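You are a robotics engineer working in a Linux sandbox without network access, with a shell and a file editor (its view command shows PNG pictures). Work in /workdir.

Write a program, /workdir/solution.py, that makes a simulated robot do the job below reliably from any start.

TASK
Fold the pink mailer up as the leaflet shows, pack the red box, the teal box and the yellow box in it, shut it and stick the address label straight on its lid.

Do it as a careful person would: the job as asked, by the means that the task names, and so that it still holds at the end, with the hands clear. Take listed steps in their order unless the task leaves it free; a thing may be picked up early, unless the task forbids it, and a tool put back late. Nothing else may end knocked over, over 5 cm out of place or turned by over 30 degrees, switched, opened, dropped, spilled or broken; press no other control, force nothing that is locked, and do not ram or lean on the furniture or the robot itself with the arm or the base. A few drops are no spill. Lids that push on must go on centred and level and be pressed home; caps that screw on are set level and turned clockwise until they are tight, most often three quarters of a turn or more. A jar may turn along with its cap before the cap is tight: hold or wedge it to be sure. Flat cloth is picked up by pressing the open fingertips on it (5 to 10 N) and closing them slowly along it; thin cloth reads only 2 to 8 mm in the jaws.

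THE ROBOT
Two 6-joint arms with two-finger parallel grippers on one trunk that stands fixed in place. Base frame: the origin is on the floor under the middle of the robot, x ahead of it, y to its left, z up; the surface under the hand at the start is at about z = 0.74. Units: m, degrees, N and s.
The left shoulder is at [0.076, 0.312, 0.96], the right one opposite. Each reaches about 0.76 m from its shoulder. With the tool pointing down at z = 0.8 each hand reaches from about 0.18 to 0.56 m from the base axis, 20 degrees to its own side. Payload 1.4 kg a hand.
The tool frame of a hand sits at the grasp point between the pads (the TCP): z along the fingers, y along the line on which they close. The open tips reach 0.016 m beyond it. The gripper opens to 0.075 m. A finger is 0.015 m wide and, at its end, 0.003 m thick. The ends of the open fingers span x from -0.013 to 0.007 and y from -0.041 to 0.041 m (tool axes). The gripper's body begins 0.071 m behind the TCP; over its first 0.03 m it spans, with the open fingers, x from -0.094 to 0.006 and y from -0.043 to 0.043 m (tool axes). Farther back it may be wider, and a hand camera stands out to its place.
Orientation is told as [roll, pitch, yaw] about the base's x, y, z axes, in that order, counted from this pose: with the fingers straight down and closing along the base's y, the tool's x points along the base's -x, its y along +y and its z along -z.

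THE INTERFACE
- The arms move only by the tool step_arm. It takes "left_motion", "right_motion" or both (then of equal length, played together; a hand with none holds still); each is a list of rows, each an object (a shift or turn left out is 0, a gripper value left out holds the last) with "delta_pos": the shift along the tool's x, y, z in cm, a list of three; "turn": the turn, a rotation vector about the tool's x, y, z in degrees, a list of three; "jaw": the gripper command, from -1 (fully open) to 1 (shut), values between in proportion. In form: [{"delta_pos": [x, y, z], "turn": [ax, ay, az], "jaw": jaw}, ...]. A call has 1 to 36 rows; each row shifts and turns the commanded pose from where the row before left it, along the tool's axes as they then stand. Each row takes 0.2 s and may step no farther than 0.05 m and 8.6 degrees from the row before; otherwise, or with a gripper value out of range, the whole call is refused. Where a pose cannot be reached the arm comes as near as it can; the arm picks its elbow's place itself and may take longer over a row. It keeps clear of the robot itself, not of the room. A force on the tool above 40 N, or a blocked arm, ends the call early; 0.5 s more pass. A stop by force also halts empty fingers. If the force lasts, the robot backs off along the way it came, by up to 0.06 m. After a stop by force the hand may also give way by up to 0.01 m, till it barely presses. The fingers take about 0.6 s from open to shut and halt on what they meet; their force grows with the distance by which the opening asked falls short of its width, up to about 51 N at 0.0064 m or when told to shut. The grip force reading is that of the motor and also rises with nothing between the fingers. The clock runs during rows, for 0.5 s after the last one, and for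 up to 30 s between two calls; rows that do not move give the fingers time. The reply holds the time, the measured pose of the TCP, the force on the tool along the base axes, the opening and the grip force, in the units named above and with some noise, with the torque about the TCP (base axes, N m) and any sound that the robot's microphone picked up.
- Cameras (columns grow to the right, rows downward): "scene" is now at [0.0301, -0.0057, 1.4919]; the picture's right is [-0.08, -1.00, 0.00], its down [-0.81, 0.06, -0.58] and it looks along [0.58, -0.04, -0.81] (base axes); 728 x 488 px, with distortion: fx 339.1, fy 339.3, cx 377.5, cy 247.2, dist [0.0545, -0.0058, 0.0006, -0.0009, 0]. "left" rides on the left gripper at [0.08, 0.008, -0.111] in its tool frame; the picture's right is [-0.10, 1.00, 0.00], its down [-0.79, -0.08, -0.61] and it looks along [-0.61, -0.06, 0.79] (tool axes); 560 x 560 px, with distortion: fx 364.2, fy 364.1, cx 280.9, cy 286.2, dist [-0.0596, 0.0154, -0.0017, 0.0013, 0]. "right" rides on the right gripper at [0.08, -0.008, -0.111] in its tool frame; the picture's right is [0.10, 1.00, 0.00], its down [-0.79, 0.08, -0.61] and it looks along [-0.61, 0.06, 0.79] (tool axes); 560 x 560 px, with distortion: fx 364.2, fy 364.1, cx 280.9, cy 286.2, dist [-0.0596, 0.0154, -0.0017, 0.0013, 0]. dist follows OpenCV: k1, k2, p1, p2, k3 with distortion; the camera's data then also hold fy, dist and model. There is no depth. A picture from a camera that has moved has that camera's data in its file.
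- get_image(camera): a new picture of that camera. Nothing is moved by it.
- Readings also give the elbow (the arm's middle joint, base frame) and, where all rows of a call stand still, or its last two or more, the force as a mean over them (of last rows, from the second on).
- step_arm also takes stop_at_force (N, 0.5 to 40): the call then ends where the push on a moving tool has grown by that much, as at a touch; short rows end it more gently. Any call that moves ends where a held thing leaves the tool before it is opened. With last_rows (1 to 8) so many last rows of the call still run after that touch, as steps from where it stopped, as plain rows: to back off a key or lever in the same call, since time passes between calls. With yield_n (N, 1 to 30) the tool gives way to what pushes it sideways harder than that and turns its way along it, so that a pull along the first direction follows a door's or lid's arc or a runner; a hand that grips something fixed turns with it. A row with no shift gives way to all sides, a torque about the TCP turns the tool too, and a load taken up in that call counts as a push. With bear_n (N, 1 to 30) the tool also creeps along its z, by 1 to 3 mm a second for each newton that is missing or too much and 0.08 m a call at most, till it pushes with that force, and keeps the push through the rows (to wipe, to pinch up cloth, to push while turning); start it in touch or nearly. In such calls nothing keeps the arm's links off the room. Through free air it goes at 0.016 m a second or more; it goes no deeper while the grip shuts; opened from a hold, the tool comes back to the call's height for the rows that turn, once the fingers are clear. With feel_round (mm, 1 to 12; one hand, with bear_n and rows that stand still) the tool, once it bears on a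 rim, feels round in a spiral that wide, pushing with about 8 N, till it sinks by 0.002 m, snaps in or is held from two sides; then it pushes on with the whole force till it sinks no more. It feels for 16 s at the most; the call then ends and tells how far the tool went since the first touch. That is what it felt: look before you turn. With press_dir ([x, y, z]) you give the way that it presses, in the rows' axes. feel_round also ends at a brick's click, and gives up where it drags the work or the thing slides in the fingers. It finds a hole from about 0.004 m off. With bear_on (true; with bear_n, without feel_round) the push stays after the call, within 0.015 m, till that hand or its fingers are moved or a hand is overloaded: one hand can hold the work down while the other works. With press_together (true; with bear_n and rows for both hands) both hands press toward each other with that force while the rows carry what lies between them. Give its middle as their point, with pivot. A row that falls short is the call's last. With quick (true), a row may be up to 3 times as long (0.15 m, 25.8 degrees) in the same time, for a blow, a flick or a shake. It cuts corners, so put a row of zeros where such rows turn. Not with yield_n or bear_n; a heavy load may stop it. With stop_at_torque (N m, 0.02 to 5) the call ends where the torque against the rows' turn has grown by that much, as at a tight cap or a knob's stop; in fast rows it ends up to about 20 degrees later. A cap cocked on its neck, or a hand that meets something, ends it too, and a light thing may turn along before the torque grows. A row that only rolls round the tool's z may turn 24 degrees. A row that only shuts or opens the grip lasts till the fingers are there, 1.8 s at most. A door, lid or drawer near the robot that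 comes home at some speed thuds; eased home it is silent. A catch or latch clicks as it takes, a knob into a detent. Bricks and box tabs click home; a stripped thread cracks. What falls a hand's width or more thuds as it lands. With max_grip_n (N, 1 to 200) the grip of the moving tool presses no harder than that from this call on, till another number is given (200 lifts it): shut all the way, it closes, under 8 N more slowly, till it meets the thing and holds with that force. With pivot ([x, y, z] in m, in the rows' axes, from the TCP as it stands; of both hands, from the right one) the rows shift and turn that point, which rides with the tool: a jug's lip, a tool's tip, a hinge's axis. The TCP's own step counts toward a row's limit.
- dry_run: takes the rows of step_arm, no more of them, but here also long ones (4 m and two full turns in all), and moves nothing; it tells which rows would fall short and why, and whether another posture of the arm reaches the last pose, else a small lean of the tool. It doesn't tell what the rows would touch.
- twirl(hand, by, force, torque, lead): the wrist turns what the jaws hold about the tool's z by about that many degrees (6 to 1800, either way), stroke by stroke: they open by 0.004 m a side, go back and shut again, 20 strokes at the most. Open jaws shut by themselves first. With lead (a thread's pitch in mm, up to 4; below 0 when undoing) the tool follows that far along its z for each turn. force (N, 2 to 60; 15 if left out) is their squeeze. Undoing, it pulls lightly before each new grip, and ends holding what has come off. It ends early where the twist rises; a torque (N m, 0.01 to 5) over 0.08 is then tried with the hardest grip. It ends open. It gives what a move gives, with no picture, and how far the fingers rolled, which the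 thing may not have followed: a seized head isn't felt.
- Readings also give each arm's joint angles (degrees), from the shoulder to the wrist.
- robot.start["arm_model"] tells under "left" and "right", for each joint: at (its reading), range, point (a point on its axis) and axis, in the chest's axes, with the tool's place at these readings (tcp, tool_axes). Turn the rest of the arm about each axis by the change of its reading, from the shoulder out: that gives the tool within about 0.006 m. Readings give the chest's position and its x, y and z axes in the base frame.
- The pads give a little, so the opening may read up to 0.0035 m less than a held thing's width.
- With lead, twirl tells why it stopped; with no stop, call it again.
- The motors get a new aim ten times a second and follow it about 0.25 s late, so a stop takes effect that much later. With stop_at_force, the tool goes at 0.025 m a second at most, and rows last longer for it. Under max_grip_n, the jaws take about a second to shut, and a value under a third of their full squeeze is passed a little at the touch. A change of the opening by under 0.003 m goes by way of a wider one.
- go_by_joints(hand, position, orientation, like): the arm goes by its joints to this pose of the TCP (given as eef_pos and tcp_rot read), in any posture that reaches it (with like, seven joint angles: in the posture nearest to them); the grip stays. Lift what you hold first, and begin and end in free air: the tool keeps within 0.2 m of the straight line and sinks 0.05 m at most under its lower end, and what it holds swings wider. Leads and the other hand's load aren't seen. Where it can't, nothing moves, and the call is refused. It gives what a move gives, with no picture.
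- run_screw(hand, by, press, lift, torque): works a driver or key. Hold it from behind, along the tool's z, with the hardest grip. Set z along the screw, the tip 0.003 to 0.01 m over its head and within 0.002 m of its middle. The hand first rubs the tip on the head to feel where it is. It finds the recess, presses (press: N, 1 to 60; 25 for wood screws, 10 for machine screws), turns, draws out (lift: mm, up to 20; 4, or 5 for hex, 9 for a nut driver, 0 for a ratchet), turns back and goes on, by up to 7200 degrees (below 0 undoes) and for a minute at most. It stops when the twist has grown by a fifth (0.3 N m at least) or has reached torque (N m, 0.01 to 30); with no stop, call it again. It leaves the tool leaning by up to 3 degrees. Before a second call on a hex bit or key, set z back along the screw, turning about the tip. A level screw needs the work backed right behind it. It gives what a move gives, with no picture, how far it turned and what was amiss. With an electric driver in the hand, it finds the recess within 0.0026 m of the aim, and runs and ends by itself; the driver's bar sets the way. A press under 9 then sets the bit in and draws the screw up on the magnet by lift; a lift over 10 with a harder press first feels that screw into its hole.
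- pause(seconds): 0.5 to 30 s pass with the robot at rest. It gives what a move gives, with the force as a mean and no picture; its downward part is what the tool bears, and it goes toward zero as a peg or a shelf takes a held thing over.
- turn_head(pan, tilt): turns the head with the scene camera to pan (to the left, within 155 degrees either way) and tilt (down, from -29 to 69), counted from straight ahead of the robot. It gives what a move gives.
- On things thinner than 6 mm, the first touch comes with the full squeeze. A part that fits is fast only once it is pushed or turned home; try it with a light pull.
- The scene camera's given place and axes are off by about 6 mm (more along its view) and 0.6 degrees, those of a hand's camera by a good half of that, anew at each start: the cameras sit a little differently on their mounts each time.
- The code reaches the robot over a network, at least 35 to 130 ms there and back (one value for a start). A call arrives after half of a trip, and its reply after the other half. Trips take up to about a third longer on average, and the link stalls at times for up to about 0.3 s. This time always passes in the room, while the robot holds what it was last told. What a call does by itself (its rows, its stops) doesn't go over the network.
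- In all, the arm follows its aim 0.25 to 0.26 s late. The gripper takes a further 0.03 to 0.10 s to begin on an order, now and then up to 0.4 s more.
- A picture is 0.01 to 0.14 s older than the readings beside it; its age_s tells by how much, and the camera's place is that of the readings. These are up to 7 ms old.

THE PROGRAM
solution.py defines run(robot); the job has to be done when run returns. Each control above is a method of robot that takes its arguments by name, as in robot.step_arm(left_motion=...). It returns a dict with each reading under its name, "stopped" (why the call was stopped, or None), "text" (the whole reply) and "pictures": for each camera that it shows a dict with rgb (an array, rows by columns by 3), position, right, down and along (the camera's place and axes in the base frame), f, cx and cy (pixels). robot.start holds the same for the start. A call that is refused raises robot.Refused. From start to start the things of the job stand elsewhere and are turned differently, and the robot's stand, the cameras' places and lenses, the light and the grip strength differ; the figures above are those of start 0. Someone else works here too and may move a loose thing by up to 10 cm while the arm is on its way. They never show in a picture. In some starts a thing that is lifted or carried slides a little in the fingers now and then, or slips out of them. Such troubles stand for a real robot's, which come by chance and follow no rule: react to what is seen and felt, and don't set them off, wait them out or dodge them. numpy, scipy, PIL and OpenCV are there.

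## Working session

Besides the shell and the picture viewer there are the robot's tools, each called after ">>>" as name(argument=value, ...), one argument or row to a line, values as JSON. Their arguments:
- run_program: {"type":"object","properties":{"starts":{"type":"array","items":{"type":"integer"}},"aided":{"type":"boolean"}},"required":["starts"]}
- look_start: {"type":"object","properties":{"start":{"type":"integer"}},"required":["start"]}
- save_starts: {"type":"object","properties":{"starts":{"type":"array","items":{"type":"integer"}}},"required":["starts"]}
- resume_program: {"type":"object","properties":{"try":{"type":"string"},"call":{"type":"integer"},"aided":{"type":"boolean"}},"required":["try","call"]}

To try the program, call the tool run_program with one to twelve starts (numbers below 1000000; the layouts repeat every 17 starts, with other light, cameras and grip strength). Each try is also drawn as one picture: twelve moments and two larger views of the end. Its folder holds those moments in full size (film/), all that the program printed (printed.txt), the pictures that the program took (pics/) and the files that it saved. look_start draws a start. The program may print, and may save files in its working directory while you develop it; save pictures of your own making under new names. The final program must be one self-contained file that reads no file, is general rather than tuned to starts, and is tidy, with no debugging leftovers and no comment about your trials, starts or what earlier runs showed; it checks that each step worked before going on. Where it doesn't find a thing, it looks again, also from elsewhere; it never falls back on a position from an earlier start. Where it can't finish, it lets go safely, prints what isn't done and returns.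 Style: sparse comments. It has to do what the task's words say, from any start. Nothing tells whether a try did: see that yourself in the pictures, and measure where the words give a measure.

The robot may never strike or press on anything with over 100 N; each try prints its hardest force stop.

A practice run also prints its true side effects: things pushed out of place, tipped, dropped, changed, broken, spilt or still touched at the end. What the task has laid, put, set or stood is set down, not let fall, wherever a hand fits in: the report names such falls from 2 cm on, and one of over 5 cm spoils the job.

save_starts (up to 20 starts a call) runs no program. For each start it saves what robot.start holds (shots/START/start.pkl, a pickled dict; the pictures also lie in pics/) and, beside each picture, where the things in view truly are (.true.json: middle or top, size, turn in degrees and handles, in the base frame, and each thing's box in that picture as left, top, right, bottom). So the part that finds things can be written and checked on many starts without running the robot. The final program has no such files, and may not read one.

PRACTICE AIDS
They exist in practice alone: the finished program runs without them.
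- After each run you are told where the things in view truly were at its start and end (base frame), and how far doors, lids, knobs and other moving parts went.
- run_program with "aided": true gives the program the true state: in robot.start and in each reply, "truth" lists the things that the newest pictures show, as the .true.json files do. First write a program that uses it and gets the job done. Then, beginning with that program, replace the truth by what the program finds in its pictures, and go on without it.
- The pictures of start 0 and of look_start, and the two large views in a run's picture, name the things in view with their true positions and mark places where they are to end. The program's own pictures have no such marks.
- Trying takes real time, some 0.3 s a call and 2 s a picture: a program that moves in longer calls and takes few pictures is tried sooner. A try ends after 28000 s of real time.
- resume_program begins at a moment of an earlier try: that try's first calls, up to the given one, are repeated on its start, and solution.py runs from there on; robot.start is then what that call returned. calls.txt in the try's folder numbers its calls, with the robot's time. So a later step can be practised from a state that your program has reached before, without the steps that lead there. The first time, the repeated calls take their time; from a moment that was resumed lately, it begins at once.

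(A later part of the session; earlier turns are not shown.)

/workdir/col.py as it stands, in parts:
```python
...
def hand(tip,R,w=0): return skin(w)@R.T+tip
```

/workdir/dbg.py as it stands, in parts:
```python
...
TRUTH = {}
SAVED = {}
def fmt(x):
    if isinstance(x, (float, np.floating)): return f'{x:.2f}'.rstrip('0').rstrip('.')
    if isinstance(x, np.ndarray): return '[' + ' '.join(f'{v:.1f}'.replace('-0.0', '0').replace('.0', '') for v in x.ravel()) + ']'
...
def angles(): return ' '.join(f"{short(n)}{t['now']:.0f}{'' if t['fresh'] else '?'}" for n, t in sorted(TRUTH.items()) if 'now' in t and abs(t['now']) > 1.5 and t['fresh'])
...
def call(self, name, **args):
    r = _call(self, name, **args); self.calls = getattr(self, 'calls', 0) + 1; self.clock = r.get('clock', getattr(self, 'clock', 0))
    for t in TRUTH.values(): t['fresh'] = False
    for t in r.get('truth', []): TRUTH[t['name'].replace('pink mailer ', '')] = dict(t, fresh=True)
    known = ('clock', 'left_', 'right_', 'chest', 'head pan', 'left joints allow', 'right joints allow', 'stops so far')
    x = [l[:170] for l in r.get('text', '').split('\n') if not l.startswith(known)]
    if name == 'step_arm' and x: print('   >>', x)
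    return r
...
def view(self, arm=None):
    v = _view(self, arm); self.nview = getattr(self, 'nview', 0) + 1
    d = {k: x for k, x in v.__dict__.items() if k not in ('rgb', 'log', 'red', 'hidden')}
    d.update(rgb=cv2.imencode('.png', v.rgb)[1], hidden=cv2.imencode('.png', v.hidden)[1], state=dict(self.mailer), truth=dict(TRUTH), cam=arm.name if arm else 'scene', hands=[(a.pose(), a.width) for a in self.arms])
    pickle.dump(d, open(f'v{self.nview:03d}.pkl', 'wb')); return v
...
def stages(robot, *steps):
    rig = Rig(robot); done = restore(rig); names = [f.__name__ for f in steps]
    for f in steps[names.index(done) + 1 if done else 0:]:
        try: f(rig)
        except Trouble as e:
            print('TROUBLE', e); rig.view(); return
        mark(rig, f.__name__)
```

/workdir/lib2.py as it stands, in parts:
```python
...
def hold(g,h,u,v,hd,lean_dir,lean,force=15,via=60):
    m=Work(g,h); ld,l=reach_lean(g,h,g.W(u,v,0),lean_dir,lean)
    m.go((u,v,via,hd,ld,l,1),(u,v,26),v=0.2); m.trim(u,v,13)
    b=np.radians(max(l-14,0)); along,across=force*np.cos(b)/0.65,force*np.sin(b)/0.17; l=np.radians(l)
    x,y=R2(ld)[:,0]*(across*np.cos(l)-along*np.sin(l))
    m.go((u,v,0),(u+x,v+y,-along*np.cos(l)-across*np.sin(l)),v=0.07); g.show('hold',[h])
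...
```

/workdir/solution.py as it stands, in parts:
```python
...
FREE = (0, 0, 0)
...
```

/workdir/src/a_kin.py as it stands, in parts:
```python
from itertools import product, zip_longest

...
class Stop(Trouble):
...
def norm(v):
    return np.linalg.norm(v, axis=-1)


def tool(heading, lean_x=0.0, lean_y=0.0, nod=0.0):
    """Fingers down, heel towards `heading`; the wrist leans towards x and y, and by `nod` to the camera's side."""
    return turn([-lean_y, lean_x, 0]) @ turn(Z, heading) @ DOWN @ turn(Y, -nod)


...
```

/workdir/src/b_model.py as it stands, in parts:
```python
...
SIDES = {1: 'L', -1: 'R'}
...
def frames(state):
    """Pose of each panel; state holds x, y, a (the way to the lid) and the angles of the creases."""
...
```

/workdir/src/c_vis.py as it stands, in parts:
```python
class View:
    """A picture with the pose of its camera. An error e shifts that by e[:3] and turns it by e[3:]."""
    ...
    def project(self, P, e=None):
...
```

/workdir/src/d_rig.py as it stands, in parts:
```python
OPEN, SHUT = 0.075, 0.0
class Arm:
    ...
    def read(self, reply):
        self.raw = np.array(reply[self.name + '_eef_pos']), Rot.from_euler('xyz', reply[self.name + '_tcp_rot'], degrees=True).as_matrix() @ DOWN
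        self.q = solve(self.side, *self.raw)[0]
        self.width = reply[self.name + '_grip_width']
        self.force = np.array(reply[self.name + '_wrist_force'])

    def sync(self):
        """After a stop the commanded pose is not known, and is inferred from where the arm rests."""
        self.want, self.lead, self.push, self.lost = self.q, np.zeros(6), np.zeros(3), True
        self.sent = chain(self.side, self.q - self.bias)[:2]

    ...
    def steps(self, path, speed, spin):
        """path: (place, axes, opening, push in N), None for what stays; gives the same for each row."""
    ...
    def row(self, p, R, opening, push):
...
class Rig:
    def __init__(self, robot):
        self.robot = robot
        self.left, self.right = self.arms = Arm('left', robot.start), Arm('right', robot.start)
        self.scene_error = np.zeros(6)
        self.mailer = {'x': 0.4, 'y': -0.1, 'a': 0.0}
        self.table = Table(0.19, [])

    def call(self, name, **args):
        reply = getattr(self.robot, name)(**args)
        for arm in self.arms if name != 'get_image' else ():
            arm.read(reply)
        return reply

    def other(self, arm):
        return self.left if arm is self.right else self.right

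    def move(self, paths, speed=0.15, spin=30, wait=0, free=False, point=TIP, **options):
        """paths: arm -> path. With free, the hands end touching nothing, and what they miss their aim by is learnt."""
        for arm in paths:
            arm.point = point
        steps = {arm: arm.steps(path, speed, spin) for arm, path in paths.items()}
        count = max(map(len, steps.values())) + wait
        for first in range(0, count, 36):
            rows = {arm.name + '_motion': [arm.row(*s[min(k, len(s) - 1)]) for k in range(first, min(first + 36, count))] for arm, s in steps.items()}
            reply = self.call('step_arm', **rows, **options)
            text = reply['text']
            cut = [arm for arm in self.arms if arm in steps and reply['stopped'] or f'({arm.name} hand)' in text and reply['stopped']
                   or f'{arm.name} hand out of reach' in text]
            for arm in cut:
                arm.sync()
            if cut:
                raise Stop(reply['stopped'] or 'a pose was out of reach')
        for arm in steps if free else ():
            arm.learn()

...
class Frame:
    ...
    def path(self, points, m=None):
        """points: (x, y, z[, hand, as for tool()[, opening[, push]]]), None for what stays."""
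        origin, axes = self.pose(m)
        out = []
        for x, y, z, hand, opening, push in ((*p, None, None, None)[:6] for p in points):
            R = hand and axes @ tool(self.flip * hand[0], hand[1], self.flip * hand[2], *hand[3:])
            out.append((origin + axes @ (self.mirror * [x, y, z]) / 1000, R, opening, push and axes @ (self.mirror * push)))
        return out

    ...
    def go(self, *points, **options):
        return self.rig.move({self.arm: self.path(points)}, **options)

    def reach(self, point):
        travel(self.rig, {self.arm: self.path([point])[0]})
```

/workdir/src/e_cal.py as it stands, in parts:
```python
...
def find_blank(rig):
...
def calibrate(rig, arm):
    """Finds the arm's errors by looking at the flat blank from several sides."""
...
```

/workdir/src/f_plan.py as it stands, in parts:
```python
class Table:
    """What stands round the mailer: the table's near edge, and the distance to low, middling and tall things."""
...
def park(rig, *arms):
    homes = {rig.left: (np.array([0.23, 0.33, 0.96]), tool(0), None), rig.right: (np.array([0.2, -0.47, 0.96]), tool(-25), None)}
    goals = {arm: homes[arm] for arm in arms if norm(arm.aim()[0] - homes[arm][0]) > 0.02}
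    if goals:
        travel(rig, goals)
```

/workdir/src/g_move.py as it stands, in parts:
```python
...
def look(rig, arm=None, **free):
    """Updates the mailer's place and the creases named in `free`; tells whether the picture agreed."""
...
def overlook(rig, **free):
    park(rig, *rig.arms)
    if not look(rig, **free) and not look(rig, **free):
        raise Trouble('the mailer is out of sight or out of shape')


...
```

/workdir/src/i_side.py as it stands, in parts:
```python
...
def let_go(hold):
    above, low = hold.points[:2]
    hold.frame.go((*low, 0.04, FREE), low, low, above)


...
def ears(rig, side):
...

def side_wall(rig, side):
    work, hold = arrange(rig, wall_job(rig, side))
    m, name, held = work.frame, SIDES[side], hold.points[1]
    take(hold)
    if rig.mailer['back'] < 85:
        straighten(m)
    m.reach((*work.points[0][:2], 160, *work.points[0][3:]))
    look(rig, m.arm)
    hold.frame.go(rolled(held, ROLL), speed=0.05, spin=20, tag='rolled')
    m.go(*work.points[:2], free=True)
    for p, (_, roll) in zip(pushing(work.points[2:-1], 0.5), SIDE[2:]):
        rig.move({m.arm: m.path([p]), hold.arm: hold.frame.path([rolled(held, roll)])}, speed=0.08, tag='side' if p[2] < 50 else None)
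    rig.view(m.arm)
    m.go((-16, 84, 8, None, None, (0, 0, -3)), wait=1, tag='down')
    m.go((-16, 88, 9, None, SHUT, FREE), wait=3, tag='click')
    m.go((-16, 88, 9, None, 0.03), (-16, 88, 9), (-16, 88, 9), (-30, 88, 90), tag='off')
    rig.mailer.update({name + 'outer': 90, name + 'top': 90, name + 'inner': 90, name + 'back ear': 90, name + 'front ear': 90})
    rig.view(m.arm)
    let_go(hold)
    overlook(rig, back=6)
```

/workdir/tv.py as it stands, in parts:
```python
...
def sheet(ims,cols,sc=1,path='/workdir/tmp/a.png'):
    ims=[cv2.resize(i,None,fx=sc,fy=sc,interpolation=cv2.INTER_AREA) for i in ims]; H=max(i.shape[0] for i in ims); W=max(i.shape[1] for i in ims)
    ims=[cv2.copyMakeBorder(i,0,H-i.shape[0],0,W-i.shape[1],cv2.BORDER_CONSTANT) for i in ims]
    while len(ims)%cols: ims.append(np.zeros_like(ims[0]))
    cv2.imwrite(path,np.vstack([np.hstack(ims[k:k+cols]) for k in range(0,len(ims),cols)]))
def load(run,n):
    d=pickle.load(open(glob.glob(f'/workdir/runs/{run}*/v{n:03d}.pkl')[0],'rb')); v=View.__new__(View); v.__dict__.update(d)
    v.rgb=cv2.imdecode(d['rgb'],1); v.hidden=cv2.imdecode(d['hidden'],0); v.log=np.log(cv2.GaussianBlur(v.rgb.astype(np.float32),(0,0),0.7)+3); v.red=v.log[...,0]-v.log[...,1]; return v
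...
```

View /workdir/tmp/a.png

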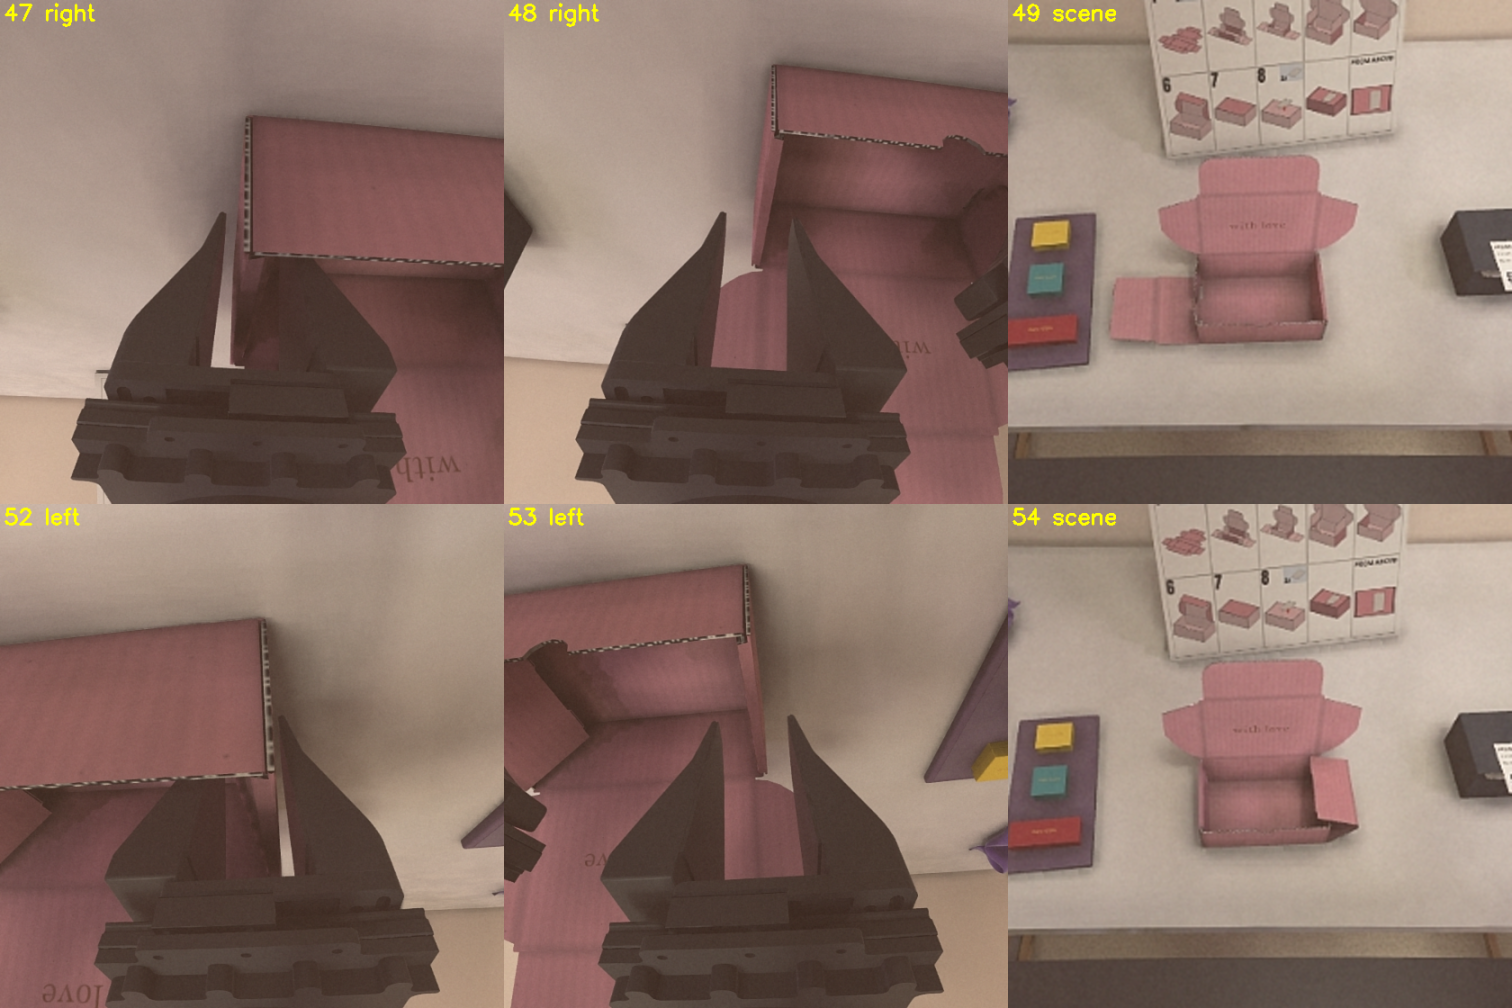

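```bash
cd /workdir && cat crop.py; ls runs/050_start11/*.pkl | head -50 | tr '\n' ' '; grep -n "look\|==" runs/050_start11/printed.txt | head -40
```

```text
import cv2,glob,numpy as np,sys,os
# crop.py rundir cam from to cols scale y0 y1 x0 x1
a=sys.argv; f=sorted(glob.glob(glob.glob('/workdir/runs/'+a[1]+'*')[0]+'/pics/*_'+a[2]+'.png'),key=lambda p:int(os.path.basename(p).split('_')[0]))
f=f[int(a[3]):int(a[4])]; cols=int(a[5]); sc=float(a[6]); y0,y1,x0,x1=map(int,a[7:11]); ims=[]
for n in f:
    i=cv2.resize(cv2.imread(n)[y0:y1,x0:x1],None,fx=sc,fy=sc,interpolation=cv2.INTER_CUBIC if sc>1 else cv2.INTER_AREA); cv2.putText(i,os.path.basename(n)[:-4],(4,14),0,0.5,(0,255,255),1); ims.append(i)
while len(ims)%cols: ims.append(np.zeros_like(ims[0]))
cv2.imwrite('/workdir/tmp/a.png',np.vstack([np.hstack(ims[k:k+cols]) for k in range(0,len(ims),cols)])); print(len(f))
runs/050_start11/state.pkl runs/050_start11/v029.pkl runs/050_start11/v030.pkl runs/050_start11/v031.pkl runs/050_start11/v032.pkl runs/050_start11/v033.pkl runs/050_start11/v034.pkl runs/050_start11/v035.pkl runs/050_start11/v036.pkl runs/050_start11/v037.pkl runs/050_start11/v038.pkl runs/050_start11/v039.pkl runs/050_start11/v040.pkl runs/050_start11/v041.pkl runs/050_start11/v042.pkl runs/050_start11/v043.pkl runs/050_start11/v044.pkl runs/050_start11/v045.pkl runs/050_start11/v046.pkl 4:   look 29 [-3.9 -1.4 0] F87 LFE-21 RFE-1 185 0.86
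6:   look 30 [1.6 5.1 0] F89 LFE-22 RFE0 384 0.91
8:   look 31 [-0.1 0.7 0] F89 LFE-22 RFE0 F-1 77 0.99
12:== tuck_flap: call 100 t 154.4 view 31 M427,22,-81 TF15
15:   look 32 [-2.4 -2.9 -0.3] F89 F15 LFE-22 RFE-1 165 0.96
17:   look 33 [7.4 7 0.1] F87 F15 LFE-22 RFE-0 383 0.93
20:   look 34 [-4.2 -0.1 -0.1] F89 F15 LFE-22 RFE0 147 0.83
22:   look 35 [3.9 5.7 0.1] F85 F15 LFE-22 RFE-0 354 0.86
25:   look 36 [-4.1 -1.4 -0.1] F88 F15 LFE-22 RFE-1 163 0.97
27:   look 37 [3.7 7.1 0.4] F85 F15 LFE-21 RFE-0 364 0.87
30:   look 38 [-2.5 -0.1 -0.3] F87 F15 LFE-22 RFE-0 142 0.68
32:   look 39 [2.6 5.7 0] F85 F15 LFE-21 RFE-0 362 0.87
35:   look 40 [-2.5 -1.3 -0.2] F88 F15 LFE-23 RFE-1 130 0.58
36:   look 41 [0 0 0] F84 F15 LFE-21 RFE-0 362 0.87
39:   look 42 [-3.4 -0.4 -0.2] F88 F15 LFE-22 RFE-1 154 0.81
41:   look 43 [2.1 7.5 0.3] F85 F15 LFE-21 RFE-0 375 0.89
44:   look 44 [-3.8 -0.9 -0.1] F88 F15 LFE-22 RFE-0 141 0.67
46:   look 45 [4.8 7.8 0.3] F85 F15 LFE-22 RFE-0 368 0.89
```

```bash
cd /workdir && ls -d runs/04[5-9]* runs/05* | tr '\n' ' '; python3 - <<'P'
exec(open('tv.py').read())
import itertools
best=[]
for f in sorted(glob.glob('runs/0[45]*/v*.pkl')):
    d=pickle.load(open(f,'rb'))
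    if d['cam']=='scene': continue
    v=View.__new__(View); v.__dict__.update(d)
    S=d['state']; R,t=frames(S)['base']
    for s in (1,-1):
        n=SIDES[s]
        if S.get(n+'outer') or S.get(n+'back ear',0)>30: continue
        P=np.array([[30,86*s,0],[-30,86*s,0]])/1000@R.T+t
        uv=v.project(P)
        hid=cv2.imdecode(d['hidden'],0)
        for k in range(2):
            x,y=uv[k].astype(int)
            if 40<x<520 and 40<y<520 and not hid[y,x]: best.append((norm(P[k]-v.p),f,x,y))
best.sort(); ims=[]
for d,f,x,y in best[:60:8]:
    print(round(d,3),f,x,y)
    im=cv2.imdecode(pickle.load(open(f,'rb'))['rgb'],1)[:,:,::-1]; im=cv2.copyMakeBorder(im,100,100,100,100,0)
    ims.append(cv2.resize(im[y+30:y+170,x+30:x+170],None,fx=2.7,fy=2.7,interpolation=cv2.INTER_CUBIC))
sheet(ims,4,1)
P
```

```text
runs/045_start11 runs/046_start11 runs/047_start11 runs/048_start11 runs/049_start11 runs/050_start11 runs/051_start11 runs/052_start11 runs/053_start11 runs/054_start11 runs/055_start11 runs/056_start11 runs/057_start11 runs/058_start11 runs/059_start11 0.122 runs/057_start11/v045.pkl 492 281
0.179 runs/041_start11/v026.pkl 172 111
0.208 runs/042_start11/v026.pkl 482 334
0.218 runs/044_start15/v019.pkl 508 114
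0.225 runs/045_start11/v028.pkl 212 97
0.226 runs/050_start11/v038.pkl 219 102
0.229 runs/057_start11/v032.pkl 219 101
0.23 runs/050_start11/v042.pkl 220 99
```

View /workdir/tmp/a.png

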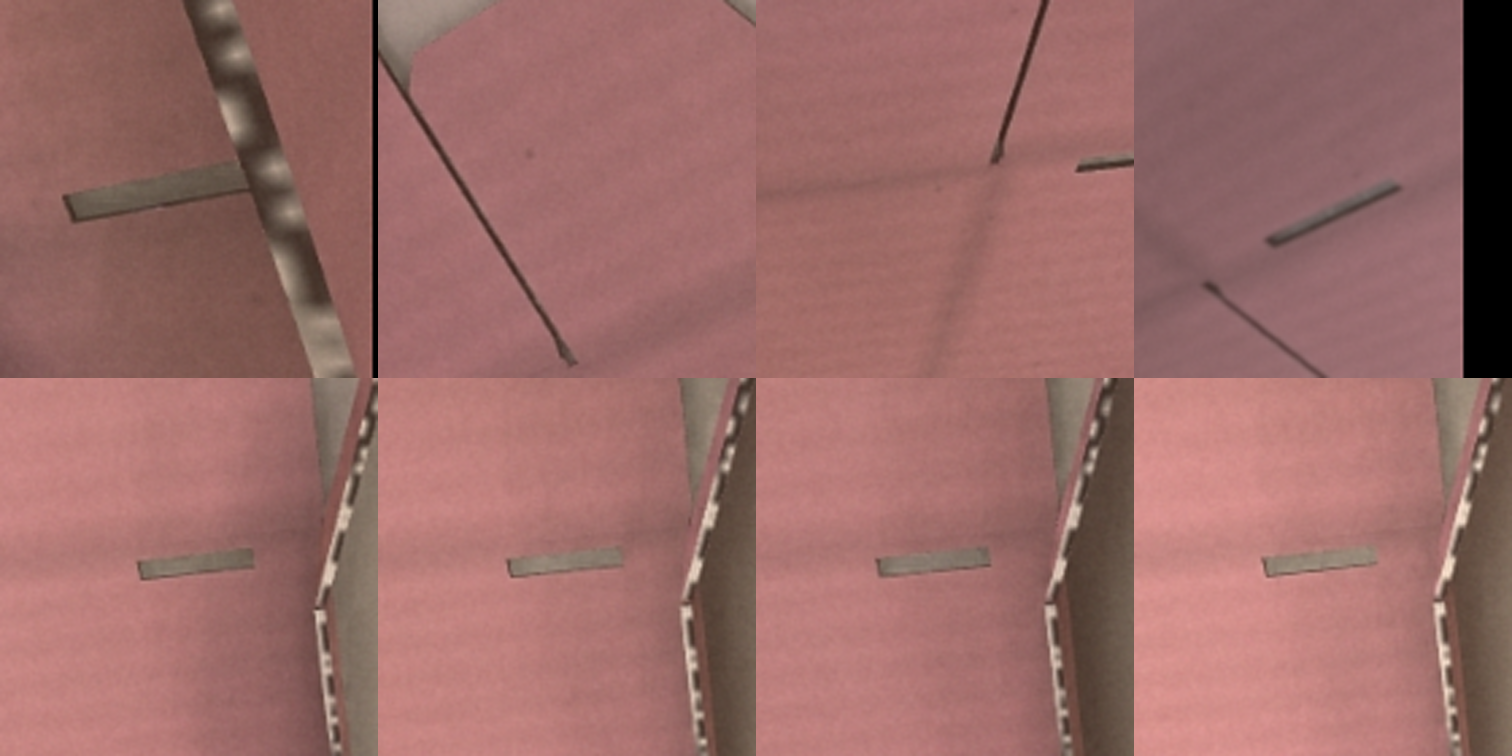

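```bash
cd /workdir && python3 - <<'P'
s=open('src/i_side.py').read()
a=s.index("    rig.view(m.arm)\n    m.go((-16, 84, 8")
s=s[:a]+'''    seat(m, hold)
    rig.mailer.update({name + 'outer': 90, name + 'top': 90, name + 'inner': 90, name + 'back ear': 90, name + 'front ear': 90})
    let_go(hold)
    overlook(rig, back=6)
'''
open('src/i_side.py','w').write(s)
P
cat > body.py <<'P'
def prepare(rig):
    rig.call('turn_head', pan=0, tilt=60); park(rig, *rig.arms); find_blank(rig)
    for arm in rig.arms: calibrate(rig, arm)
def fix(rig):
    rig.mailer.update({'front': 87, 'Lfront ear': -20, 'Rfront ear': -20})
    overlook(rig, **{side + 'front ear': 6 for side in 'LR'})
def ears_l(rig): ears(rig, 1)
def ears_r(rig): ears(rig, -1)
def side_r(rig): side_wall(rig, -1)
def side_l(rig): side_wall(rig, 1)
def seat(m, hold):
    rig = m.rig
    for w in (0.022, 0.018, 0.014, 0.011, 0.008, 0.005, 0.0):
        m.go((-16, 88, 9, None, w, FREE), wait=2, tag='sq')
    r = rig.call('pause', seconds=1); print(r['text'], [k for k in r])
    rig.view(hold.arm)
    m.go((-16, 88, 9, None, 0.03), (-16, 88, 9), (-16, 88, 9), tag='open')
    rig.view(hold.arm)
    m.go((-16, 88, 80), (-16, 88, 80, (0, -10, 0), 0.006), wait=3, tag='off', free=True)
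    m.go((0, 88, 75, (45, -10, 20), SHUT), wait=3, tag='off', free=True)
    for f in (0, 3, 6, 10, 15):
        m.go((0, 88, 62, None, None, (0, 0, -f)), speed=0.04, tag='top')
    rig.view(hold.arm)
    m.go((0, 88, 62, None, None, FREE), (0, 88, 100), tag='off')
def run(robot): stages(robot, prepare, front_wall, fix, tuck_flap, back_wall, ears_l, ears_r, side_r)
P
./mk 061
```

```text
061_start11 {'prepare': 45, 'fix': 82, 'tuck_flap': 99, 'back_wall': 138, 'ears_l': 162, 'ears_r': 178}
04:16:16
```

>>> resume_program(
  try="061_start11",
  call=178,
  aided=true,
)

```text
start 11: the program ran to its end; ended at 347 s after 27 calls; force stops 0; side effects: gift mailer front is still touched; picture: runs/063_start11/film.png
truly, at the start (base frame, m): pink mailer middle [0.423, 0.003, 0.741], turned -123.0 degrees; red box middle [0.363, 0.278, 0.759], turned 95.0 degrees; pink mailer inside top [0.426, 0.001, 0.742], turned -123.0 degrees; teal box middle [0.447, 0.285, 0.76], turned 95.0 degrees; yellow box middle [0.532, 0.292, 0.759], turned 95.0 degrees; address label middle [0.436, -0.399, 0.815], turned -88.0 degrees; pink mailer right front ear middle [0.289, -0.045, 0.741], turned to -0.0 degrees (shut 90.0, open 0.0); pink mailer right wall top middle [0.337, -0.127, 0.741], turned to 0.0 degrees (shut 90.0, open 0.0); pink mailer right outer wall middle [0.356, -0.099, 0.741], turned to -0.0 degrees (shut 90.0, open 0.0); pink mailer right inner wall middle [0.319, -0.154, 0.741], turned to 0.0 degrees (shut 90.0, open 0.0); pink mailer front wall middle [0.351, 0.051, 0.741], turned to 0.0 degrees (shut 90.0, open 0.0); pink mailer right back ear middle [0.432, -0.139, 0.741], turned to 0.0 degrees (shut 90.0, open 0.0); pink mailer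 back wall middle [0.496, -0.045, 0.741], turned to -0.0 degrees (shut 90.0, open 0.0); pink mailer left front ear middle [0.414, 0.144, 0.741], turned to -0.0 degrees (shut 90.0, open 0.0); pink mailer right lid wing middle [0.51, -0.181, 0.741], turned to 0.0 degrees (shut 90.0, open 0.0); pink mailer left outer wall middle [0.49, 0.105, 0.741], turned to -0.0 degrees (shut 90.0, open 0.0)
truly, at the end (base frame, m): pink mailer middle [0.407, -0.036, 0.741], turned -89.0 degrees; red box middle [0.363, 0.278, 0.759], turned 95.0 degrees; pink mailer inside top [0.411, -0.036, 0.742], turned -89.0 degrees; teal box middle [0.447, 0.285, 0.76], turned 95.0 degrees; pink mailer right front ear middle [0.378, -0.125, 0.771], turned to 89.5 degrees (shut 90.0, open 0.0); pink mailer right outer wall middle [0.41, -0.127, 0.772], turned to 89.6 degrees (shut 90.0, open 0.0); pink mailer right inner wall middle [0.41, -0.122, 0.773], turned to 95.9 degrees (shut 90.0, open 0.0); pink mailer right wall top middle [0.41, -0.125, 0.803], turned to 83.4 degrees (shut 90.0, open 0.0); pink mailer left front ear middle [0.373, 0.056, 0.771], turned to 79.5 degrees (shut 90.0, open 0.0); pink mailer right back ear middle [0.443, -0.124, 0.772], turned to 89.5 degrees (shut 90.0, open 0.0); pink mailer front wall middle [0.351, -0.037, 0.772], turned to 89.7 degrees (shut 90.0, open 0.0); pink mailer left outer wall middle [0.404, 0.086, 0.745], turned to 6.7 degrees (shut 90.0, open 0.0); pink mailer left back ear middle [0.439, 0.055, 0.772], turned to 84.9 degrees (shut 90.0, open 0.0); pink mailer back wall middle [0.466, -0.035, 0.772], turned to 86.0 degrees (shut 90.0, open 0.0); pink mailer left wall top middle [0.404, 0.119, 0.749], turned to 0.7 degrees (shut 90.0,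 open 0.0); pink mailer right lid wing middle [0.483, -0.14, 0.858], turned to 0.7 degrees (shut 90.0, open 0.0)
truly, parts that move: pink mailer right front ear turns from 90 (shut) to 0 (open) degrees: -0 at the start, -0 to 90 on the way, 89.5 at the end; pink mailer right wall top turns from 90 (shut) to 0 (open) degrees: 0 at the start, 0 to 102.7 on the way, 83.4 at the end; pink mailer right outer wall turns from 90 (shut) to 0 (open) degrees: -0 at the start, -0 to 90.4 on the way, 89.6 at the end; pink mailer right inner wall turns from 90 (shut) to 0 (open) degrees: 0 at the start, -0.1 to 96.6 on the way, 95.9 at the end; pink mailer front wall turns from 90 (shut) to 0 (open) degrees: 0 at the start, 0 to 90 on the way, 89.7 at the end; pink mailer right back ear turns from 90 (shut) to 0 (open) degrees: 0 at the start, 0 to 90.1 on the way, 89.5 at the end; pink mailer back wall turns from 90 (shut) to 0 (open) degrees: -0 at the start, -0 to 88.8 on the way, 86 at the end; pink mailer left front ear turns from 90 (shut) to 0 (open) degrees: -0 at the start, -0 to 80.8 on the way, 79.5 at the end
resumed after ears_r
   ways (np.int64(1), np.int64(0)) 12
   look 45 [-0.2 -3.8 0.9] B80 LID-9 F-1 73 0.64
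take     l c [-58 55 32] d [0 1 -2] w 1.3 F [0 0 1] | M403,-39,2 BW79 FW90 LBE85 LFE80 LID-8 RFE81
ear      r c [32 -90 37] d [0 1 0] w 3.2 F [-1 3 4] | M405,-41,1 BW79 FW89 LBE85 LFE80 RBE84 RFE81
upright  r c [27 -89 32] d [-1 -2 2] w 2.5 F [1 3 3] | M406,-41,0 BW89 FW89 LBE85 LFE80 RBE84 RFE81
off      r c [-18 -100 85] d [2 0 3] w 39.6 F [0 1 -2] | M406,-41,1 FW89 LBE85 LFE80 RBE84 RFE81
   look 46 [2.9 2.5 -1] B89 LID-9 F-2 192 0.96
rolled   l c [-58 68 42] d [2 0 1] w 1.3 F [1 -1 0] | M408,-32,1/19 BW87 FW89 LBE85 LFE80 LOW18 RFE81
side     r c [-15 -83 40] d [1 2 4] w 54.7 F [-2 -1 2] | M409,-32,2 FW90 LBE85 LFE80 LOW7 RBE90 RFE90 RIW13 ROW90 RWT101
side     r c [-16 -81 28] d [5 5 8] w 36 F [-2 0 3] | M409,-33,2 FW90 LBE85 LFE80 LOW7 RBE90 RFE90 RIW36 ROW90 RWT103
side     r c [-16 -84 8] d [5 7 8] w 26.3 F [-1 0 1] | M409,-34,2 BW86 FW90 LBE85 LFE80 LOW7 RBE90 RFE90 RIW60 ROW90 RWT102
sq       r c [-16 -88 9] d [6 9 6] w 22.3 F [1 1 0] | M408,-35,1 BW86 FW90 LBE85 LFE80 LOW7 RBE90 RFE90 RIW61 ROW90 RWT102
sq       r c [-16 -88 9] d [5 8 6] w 18.4 F [2 0 0] | M408,-36,1 BW86 FW90 LBE85 LFE80 LOW7 RBE89 RFE90 RIW67 ROW89 RWT98
   >> ['stopped in row 3 (right hand): the held thing left the tool; the commanded pose is now the measured one']
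TROUBLE stopped in row 3 (right hand): the held thing left the tool; the commanded pose is now the measured one
```

```bash
cd /workdir && python3 - <<'P'
s=open('body.py').read()
a=s.index("def seat"); b=s.index("def run")
s=s[:a]+'''def tryit(m, *a, **k):
    try: m.go(*a, **k)
    except Stop as e: print('STOP', angles(), m.arm.width)
def seat(m, hold):
    rig = m.rig
    old = rig.robot.step_arm
    for w in (0.022, 0.018, 0.016, 0.014, 0.012):
        tryit(m, (-16, 88, 9, None, w, FREE), wait=2, tag='sq')
        print([l for l in LAST[0]['text'].split('\\n') if not l.startswith(('left_', 'right_', 'chest'))], {k: v for k, v in LAST[0].items() if not k.startswith(('left_', 'right_', 'chest', 'text', 'truth', 'pictures'))})
    rig.view(hold.arm)
    tryit(m, (-16, 88, 9, None, 0.03), (-16, 88, 9), (-16, 88, 9), tag='open')
    r = rig.call('pause', seconds=20); print(angles())
    tryit(m, (-16, 88, 9, None, 0.008), wait=3, tag='sq')
    tryit(m, (-16, 88, 9, None, 0.0), wait=3, tag='sq')
    tryit(m, (-16, 88, 9, None, 0.03), (-16, 88, 9), (-16, 88, 9), tag='open')
    m.go((-16, 88, 80), (-16, 88, 80, (0, -10, 0), 0.006), wait=3, tag='off', free=True)
    m.go((0, 88, 75, (45, -10, 20), SHUT), wait=3, tag='off', free=True)
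    for f in (0, 3, 6, 10, 15):
        tryit(m, (0, 88, 62, None, None, (0, 0, -f)), speed=0.04, tag='top')
    rig.view(hold.arm)
    m.go((0, 88, 62, None, None, FREE), (0, 88, 100), tag='off')
'''+s[b:]
open('body.py','w').write(s)
s=open('dbg.py').read()
s=s.replace("SAVED = {}\n","SAVED = {}\nLAST = [None]\n").replace("    for t in TRUTH.values(): t['fresh'] = False","    LAST[0] = r\n    for t in TRUTH.values(): t['fresh'] = False")
open('dbg.py','w').write(s)
P
./mk 061
```

```text
061_start11 {'prepare': 45, 'fix': 82, 'tuck_flap': 99, 'back_wall': 138, 'ears_l': 162, 'ears_r': 178}
04:19:03
```

>>> resume_program(
  try="061_start11",
  call=178,
  aided=true,
)

```text
start 11: the program ran to its end; ended at 393 s after 46 calls; force stops 0; side effects: none; picture: runs/064_start11/film.png
truly, at the start (base frame, m): pink mailer middle [0.423, 0.003, 0.741], turned -123.0 degrees; red box middle [0.363, 0.278, 0.759], turned 95.0 degrees; pink mailer inside top [0.426, 0.001, 0.742], turned -123.0 degrees; teal box middle [0.447, 0.285, 0.76], turned 95.0 degrees; yellow box middle [0.532, 0.292, 0.759], turned 95.0 degrees; address label middle [0.436, -0.399, 0.815], turned -88.0 degrees; pink mailer right front ear middle [0.289, -0.045, 0.741], turned to -0.0 degrees (shut 90.0, open 0.0); pink mailer right wall top middle [0.337, -0.127, 0.741], turned to 0.0 degrees (shut 90.0, open 0.0); pink mailer right outer wall middle [0.356, -0.099, 0.741], turned to -0.0 degrees (shut 90.0, open 0.0); pink mailer right inner wall middle [0.319, -0.154, 0.741], turned to 0.0 degrees (shut 90.0, open 0.0); pink mailer front wall middle [0.351, 0.051, 0.741], turned to 0.0 degrees (shut 90.0, open 0.0); pink mailer right back ear middle [0.432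, -0.139, 0.741], turned to 0.0 degrees (shut 90.0, open 0.0); pink mailer back wall middle [0.496, -0.045, 0.741], turned to -0.0 degrees (shut 90.0, open 0.0); pink mailer left front ear middle [0.414, 0.144, 0.741], turned to -0.0 degrees (shut 90.0, open 0.0); pink mailer right lid wing middle [0.51, -0.181, 0.741], turned to 0.0 degrees (shut 90.0, open 0.0); pink mailer left outer wall middle [0.49, 0.105, 0.741], turned to -0.0 degrees (shut 90.0, open 0.0)
truly, at the end (base frame, m): pink mailer middle [0.407, -0.036, 0.741], turned -89.0 degrees; red box middle [0.363, 0.278, 0.759], turned 95.0 degrees; pink mailer inside top [0.411, -0.036, 0.742], turned -89.0 degrees; teal box middle [0.447, 0.285, 0.76], turned 95.0 degrees; yellow box middle [0.532, 0.292, 0.759], turned 95.0 degrees; address label middle [0.436, -0.399, 0.815], turned -88.0 degrees; purple gift board middle [0.447, 0.285, 0.745], turned 95.0 degrees; pink mailer left inner wall middle [0.403, 0.151, 0.753], turned to 0.2 degrees (shut 90.0, open 0.0); label feeder middle [0.479, -0.398, 0.777], turned -88.0 degrees; pink mailer left wall top middle [0.404, 0.119, 0.748], turned to 0.6 degrees (shut 90.0, open 0.0); pink mailer left front ear middle [0.373, 0.056, 0.771], turned to 79.5 degrees (shut 90.0, open 0.0); pink mailer left lid wing middle [0.479, 0.071, 0.857], turned to -0.9 degrees (shut 90.0, open 0.0); pink mailer left outer wall middle [0.404, 0.086, 0.745], turned to 6.5 degrees (shut 90.0, open 0.0); pink mailer left back ear middle [0.439, 0.055, 0.772], turned to 84.8 degrees (shut 90.0, open 0.0); pink mailer front wall middle [0.351, -0.038, 0.772], turned to 89.1 degrees (shut 90.0, open 0.0); pink mailer right wall top middle [0.41, -0.125, 0.803], turned to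 88.3 degrees (shut 90.0, open 0.0)
truly, parts that move: pink mailer right front ear turns from 90 (shut) to 0 (open) degrees: -0 at the start, -0 to 90 on the way, 89.5 at the end; pink mailer right wall top turns from 90 (shut) to 0 (open) degrees: 0 at the start, 0 to 101 on the way, 88.3 at the end; pink mailer right outer wall turns from 90 (shut) to 0 (open) degrees: -0 at the start, -0 to 90.4 on the way, 89.6 at the end; pink mailer right inner wall turns from 90 (shut) to 0 (open) degrees: 0 at the start, -0.1 to 104.5 on the way, 91 at the end; pink mailer front wall turns from 90 (shut) to 0 (open) degrees: 0 at the start, 0 to 89.8 on the way, 89.1 at the end; pink mailer right back ear turns from 90 (shut) to 0 (open) degrees: 0 at the start, 0 to 90.1 on the way, 89.5 at the end; pink mailer back wall turns from 90 (shut) to 0 (open) degrees: -0 at the start, -0 to 88.9 on the way, 85.7 at the end; pink mailer left front ear turns from 90 (shut) to 0 (open) degrees: -0 at the start, -0 to 80.6 on the way, 79.5 at the end
, -50.0]", 'head pan, tilt: [0.0, 59.9]'] {'stopped': None, 'clock': 347.0, "right joints allow a turn about the tool's z of": [90.0, -50.0], 'head pan, tilt': [0.0, 59.9]}
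sq       r c [-16 -88 9] d [1 2 1] w 13.9 F [1 1 0] | M407,-35,2 FW89 LBE85 LFE80 LOW7 RBE90 RFE90 RIW100 ROW90 RWT75
['clock: 348.2', "right joints allow a turn about the tool's z of: [90.0, -50.0]", 'head pan, tilt: [0.0, 59.9]'] {'stopped': None, 'clock': 348.2, "right joints allow a turn about the tool's z of": [90.0, -50.0], 'head pan, tilt': [0.0, 59.9]}
sq       r c [-16 -88 9] d [1 3 1] w 11.9 F [1 1 -1] | M407,-35,2 FW89 LBE85 LFE80 LOW7 RBE90 RFE90 RIW101 ROW90 RWT75
['clock: 349.7', "right joints allow a turn about the tool's z of: [90.0, -50.0]", 'head pan, tilt: [0.0, 59.9]'] {'stopped': None, 'clock': 349.7, "right joints allow a turn about the tool's z of": [90.0, -50.0], 'head pan, tilt': [0.0, 59.9]}
open     r c [-16 -88 9] d [1 3 1] w 29.9 F [1 1 -1] | M407,-35,2 FW89 LBE85 LFE80 LOW7 RBE90 RFE90 RIW101 ROW90 RWT75
FW89 LBE85 LFE80 LOW7 RBE90 RFE90 RIW100 ROW90 RWT75
sq       r c [-16 -88 9] d [1 3 1] w 8.3 F [1 0 0] | M407,-36,2 FW89 LBE85 LFE80 LOW7 RBE90 RFE90 RIW104 ROW90 RWT74
sq       r c [-16 -88 9] d [0 1 1] w 5.9 F [-1 3 -1] | M407,-37,1 FW89 LBE85 LFE80 LOW7 RBE90 RFE90 RIW104 ROW90 RWT76
open     r c [-16 -88 9] d [0 1 1] w 29.9 F [0 1 0] | M407,-37,1 FW89 LBE85 LFE80 LOW7 RBE90 RFE90 RIW100 ROW90 RWT79
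off      r c [-17 -89 79] d [0 0 0] w 6.1 F [-1 0 0] | M407,-37,2 FW89 LBE85 LFE80 LOW7 RBE90 RFE90 RIW100 ROW90 RWT80
off      r c [1 -87 75] d [0 0 0] w 0 F [1 1 -1] | M407,-36,2 FW89 LBE85 LFE80 LOW7 RBE90 RFE90 RIW99 ROW90 RWT80
top      r c [0 -88 62] d [0 1 0] w 0 F [1 0 1] | M407,-36,2 FW89 LBE85 LFE80 LOW7 RBE90 RFE90 RIW99 ROW90 RWT80
top      r c [0 -88 62] d [0 0 0] w 0 F [1 1 3] | M407,-36,1 FW89 LBE85 LFE80 LOW7 RBE90 RFE90 RIW98 ROW90 RWT82
top      r c [0 -88 62] d [0 0 -1] w 0 F [-1 0 6] | M407,-36,1 FW89 LBE85 LFE80 LOW7 RBE90 RFE90 RIW96 ROW90 RWT84
top      r c [0 -88 62] d [-1 -1 -2] w 0 F [0 0 10] | M407,-36,1 FW89 LBE85 LFE80 LOW7 RBE90 RFE90 RIW93 ROW90 RWT86
   >> ['heard: click, click']
top      r c [0 -88 62] d [-1 -1 -2] w 0 F [0 1 16] | M407,-36,1 FW89 LBE85 LFE80 LOW7 RBE90 RFE90 RIW91 ROW90 RWT88
off      r c [0 -88 100] d [0 1 3] w 0 F [0 1 -1] | M407,-36,1 FW89 LBE85 LFE80 LOW7 RBE90 RFE90 RIW91 ROW90 RWT88
   look 49 [2.3 3.6 0] B86 LID-9 F-1 403 0.97
== side_r: call 226 t 392.8 view 49 M407,-36,1 FW89 LBE85 LFE80 LOW6 RFE90
```

```bash
cd /workdir && python3 - <<'P'
s=open('src/d_rig.py').read()
s=s.replace("""        self.table = Table(0.19, [])

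""","""        self.table = Table(0.19, [])
        self.clicks = 0

""")
s=s.replace("""            arm.read(reply)
        return reply
""","""            arm.read(reply)
        self.clicks += sum(line.count('click') for line in reply['text'].split('\\n') if line.startswith('heard'))
        return reply
""")
a=s.index("        for first in range(0, count, 36):"); b=s.index("        for arm in steps if free else ():")
s=s[:a]+'''        first = 0
        while first < count:
            rows = {arm.name + '_motion': [arm.row(*s[min(k, len(s) - 1)]) for k in range(first, min(first + 36, count))] for arm, s in steps.items()}
            reply = self.call('step_arm', **rows, **options)
            why, text = reply['stopped'] or '', reply['text']
            cut = [arm for arm in self.arms if why and (arm in steps or f'({arm.name} hand)' in text) or f'{arm.name} hand out of reach' in text]
            for arm in cut:
                arm.sync()
            if cut and 'left the tool' not in why:
                raise Stop(why or 'a pose was out of reach')
            first += max(1, int(re.search(r'in row (\\d+)|$', text)[1] or 1)) if cut else 36
'''+s[b:]
s=s.replace("""            R = hand and axes @ tool(self.flip * hand[0], hand[1], self.flip * hand[2], *hand[3:])
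""","""            R = None if hand is None else axes @ ((tool(*hand) if isinstance(hand, tuple) else hand) * np.outer(self.mirror, self.mirror))
""").replace("hand, as for tool()","hand, as axes or as for tool()")
open('src/d_rig.py','w').write(s)
s=open('src/a_kin.py').read()
s=s.replace("from itertools import","import re\nfrom itertools import")
open('src/a_kin.py','w').write(s)
s=open('src/i_side.py').read()
a=s.index("    seat(m, hold)")
s=s[:a]+'''    squeeze(m)
    rig.mailer.update({name + part: 90 for part in ('outer', 'top', 'inner', 'back ear', 'front ear')})
    let_go(hold)
    park(rig, hold.arm)
    seat(m)
    overlook(rig, back=6)
'''
s=s.replace('''def side_wall(rig, side):''','''def squeeze(m):
    for opening in (0.013, 0.008, SHUT, 0.008):
        m.go((-16, 88, 9, None, opening, FREE), wait=2, tag='sq')
    m.go((-16, 88, 9, None, 0.025), (-16, 88, 9), (-16, 88, 85), tag='off')


def seat(m):
    """Presses on the top of a double wall till both its tabs have clicked."""
    before = m.rig.clicks
    m.reach((0, 87, 85, (-60, -8, 0), SHUT))
    look(m.rig, m.arm)
    m.go((0, 87, 68), speed=0.05, free=True)
    for force in (10, 16, 22):
        m.go((0, 87, 63, None, None, (0, 0, -force)), speed=0.04, wait=1, tag='top')
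        if m.rig.clicks >= before + 2:
            break
    m.go((0, 87, 64, None, None, FREE), (-10, 87, 100))
    return m.rig.clicks - before


def side_wall(rig, side):''')
open('src/i_side.py','w').write(s)
s=open('body.py').read()
a=s.index("def tryit"); s=s[:a]+"def run(robot): stages(robot, prepare, front_wall, fix, tuck_flap, back_wall, ears_l, ears_r, side_r, side_l)\n"
open('body.py','w').write(s)
P
grep -n "left the tool\|stopped in row" -r runs/0[3-6]*/printed.txt | cut -d: -f3- | cut -c1-150 | sort | uniq -c | sort -rn | head -5; ./mk 061
```

```text
      2 STOP None stopped in row 3 (right hand): the force on the tool passed its limit at 40 N (the readings are from after the stop); the commanded pose is 
      2    >> ['stopped in row 3 (right hand): the held thing left the tool; the commanded pose is now the measured one']
      1 ['clock: 345.3', "right joints allow a turn about the tool's z of: [90.0, -40.0]", 'head pan, tilt: [0.0, 59.9]', 'stopped in row 3 (right hand): the 
      1 TROUBLE stopped in row 8 (right hand): the held thing left the tool; the commanded pose is now the measured one
      1 TROUBLE stopped in row 3 (right hand): the held thing left the tool; the commanded pose is now the measured one
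061_start11 {'prepare': 45, 'fix': 82, 'tuck_flap': 99, 'back_wall': 138, 'ears_l': 162, 'ears_r': 178}
04:29:50
```

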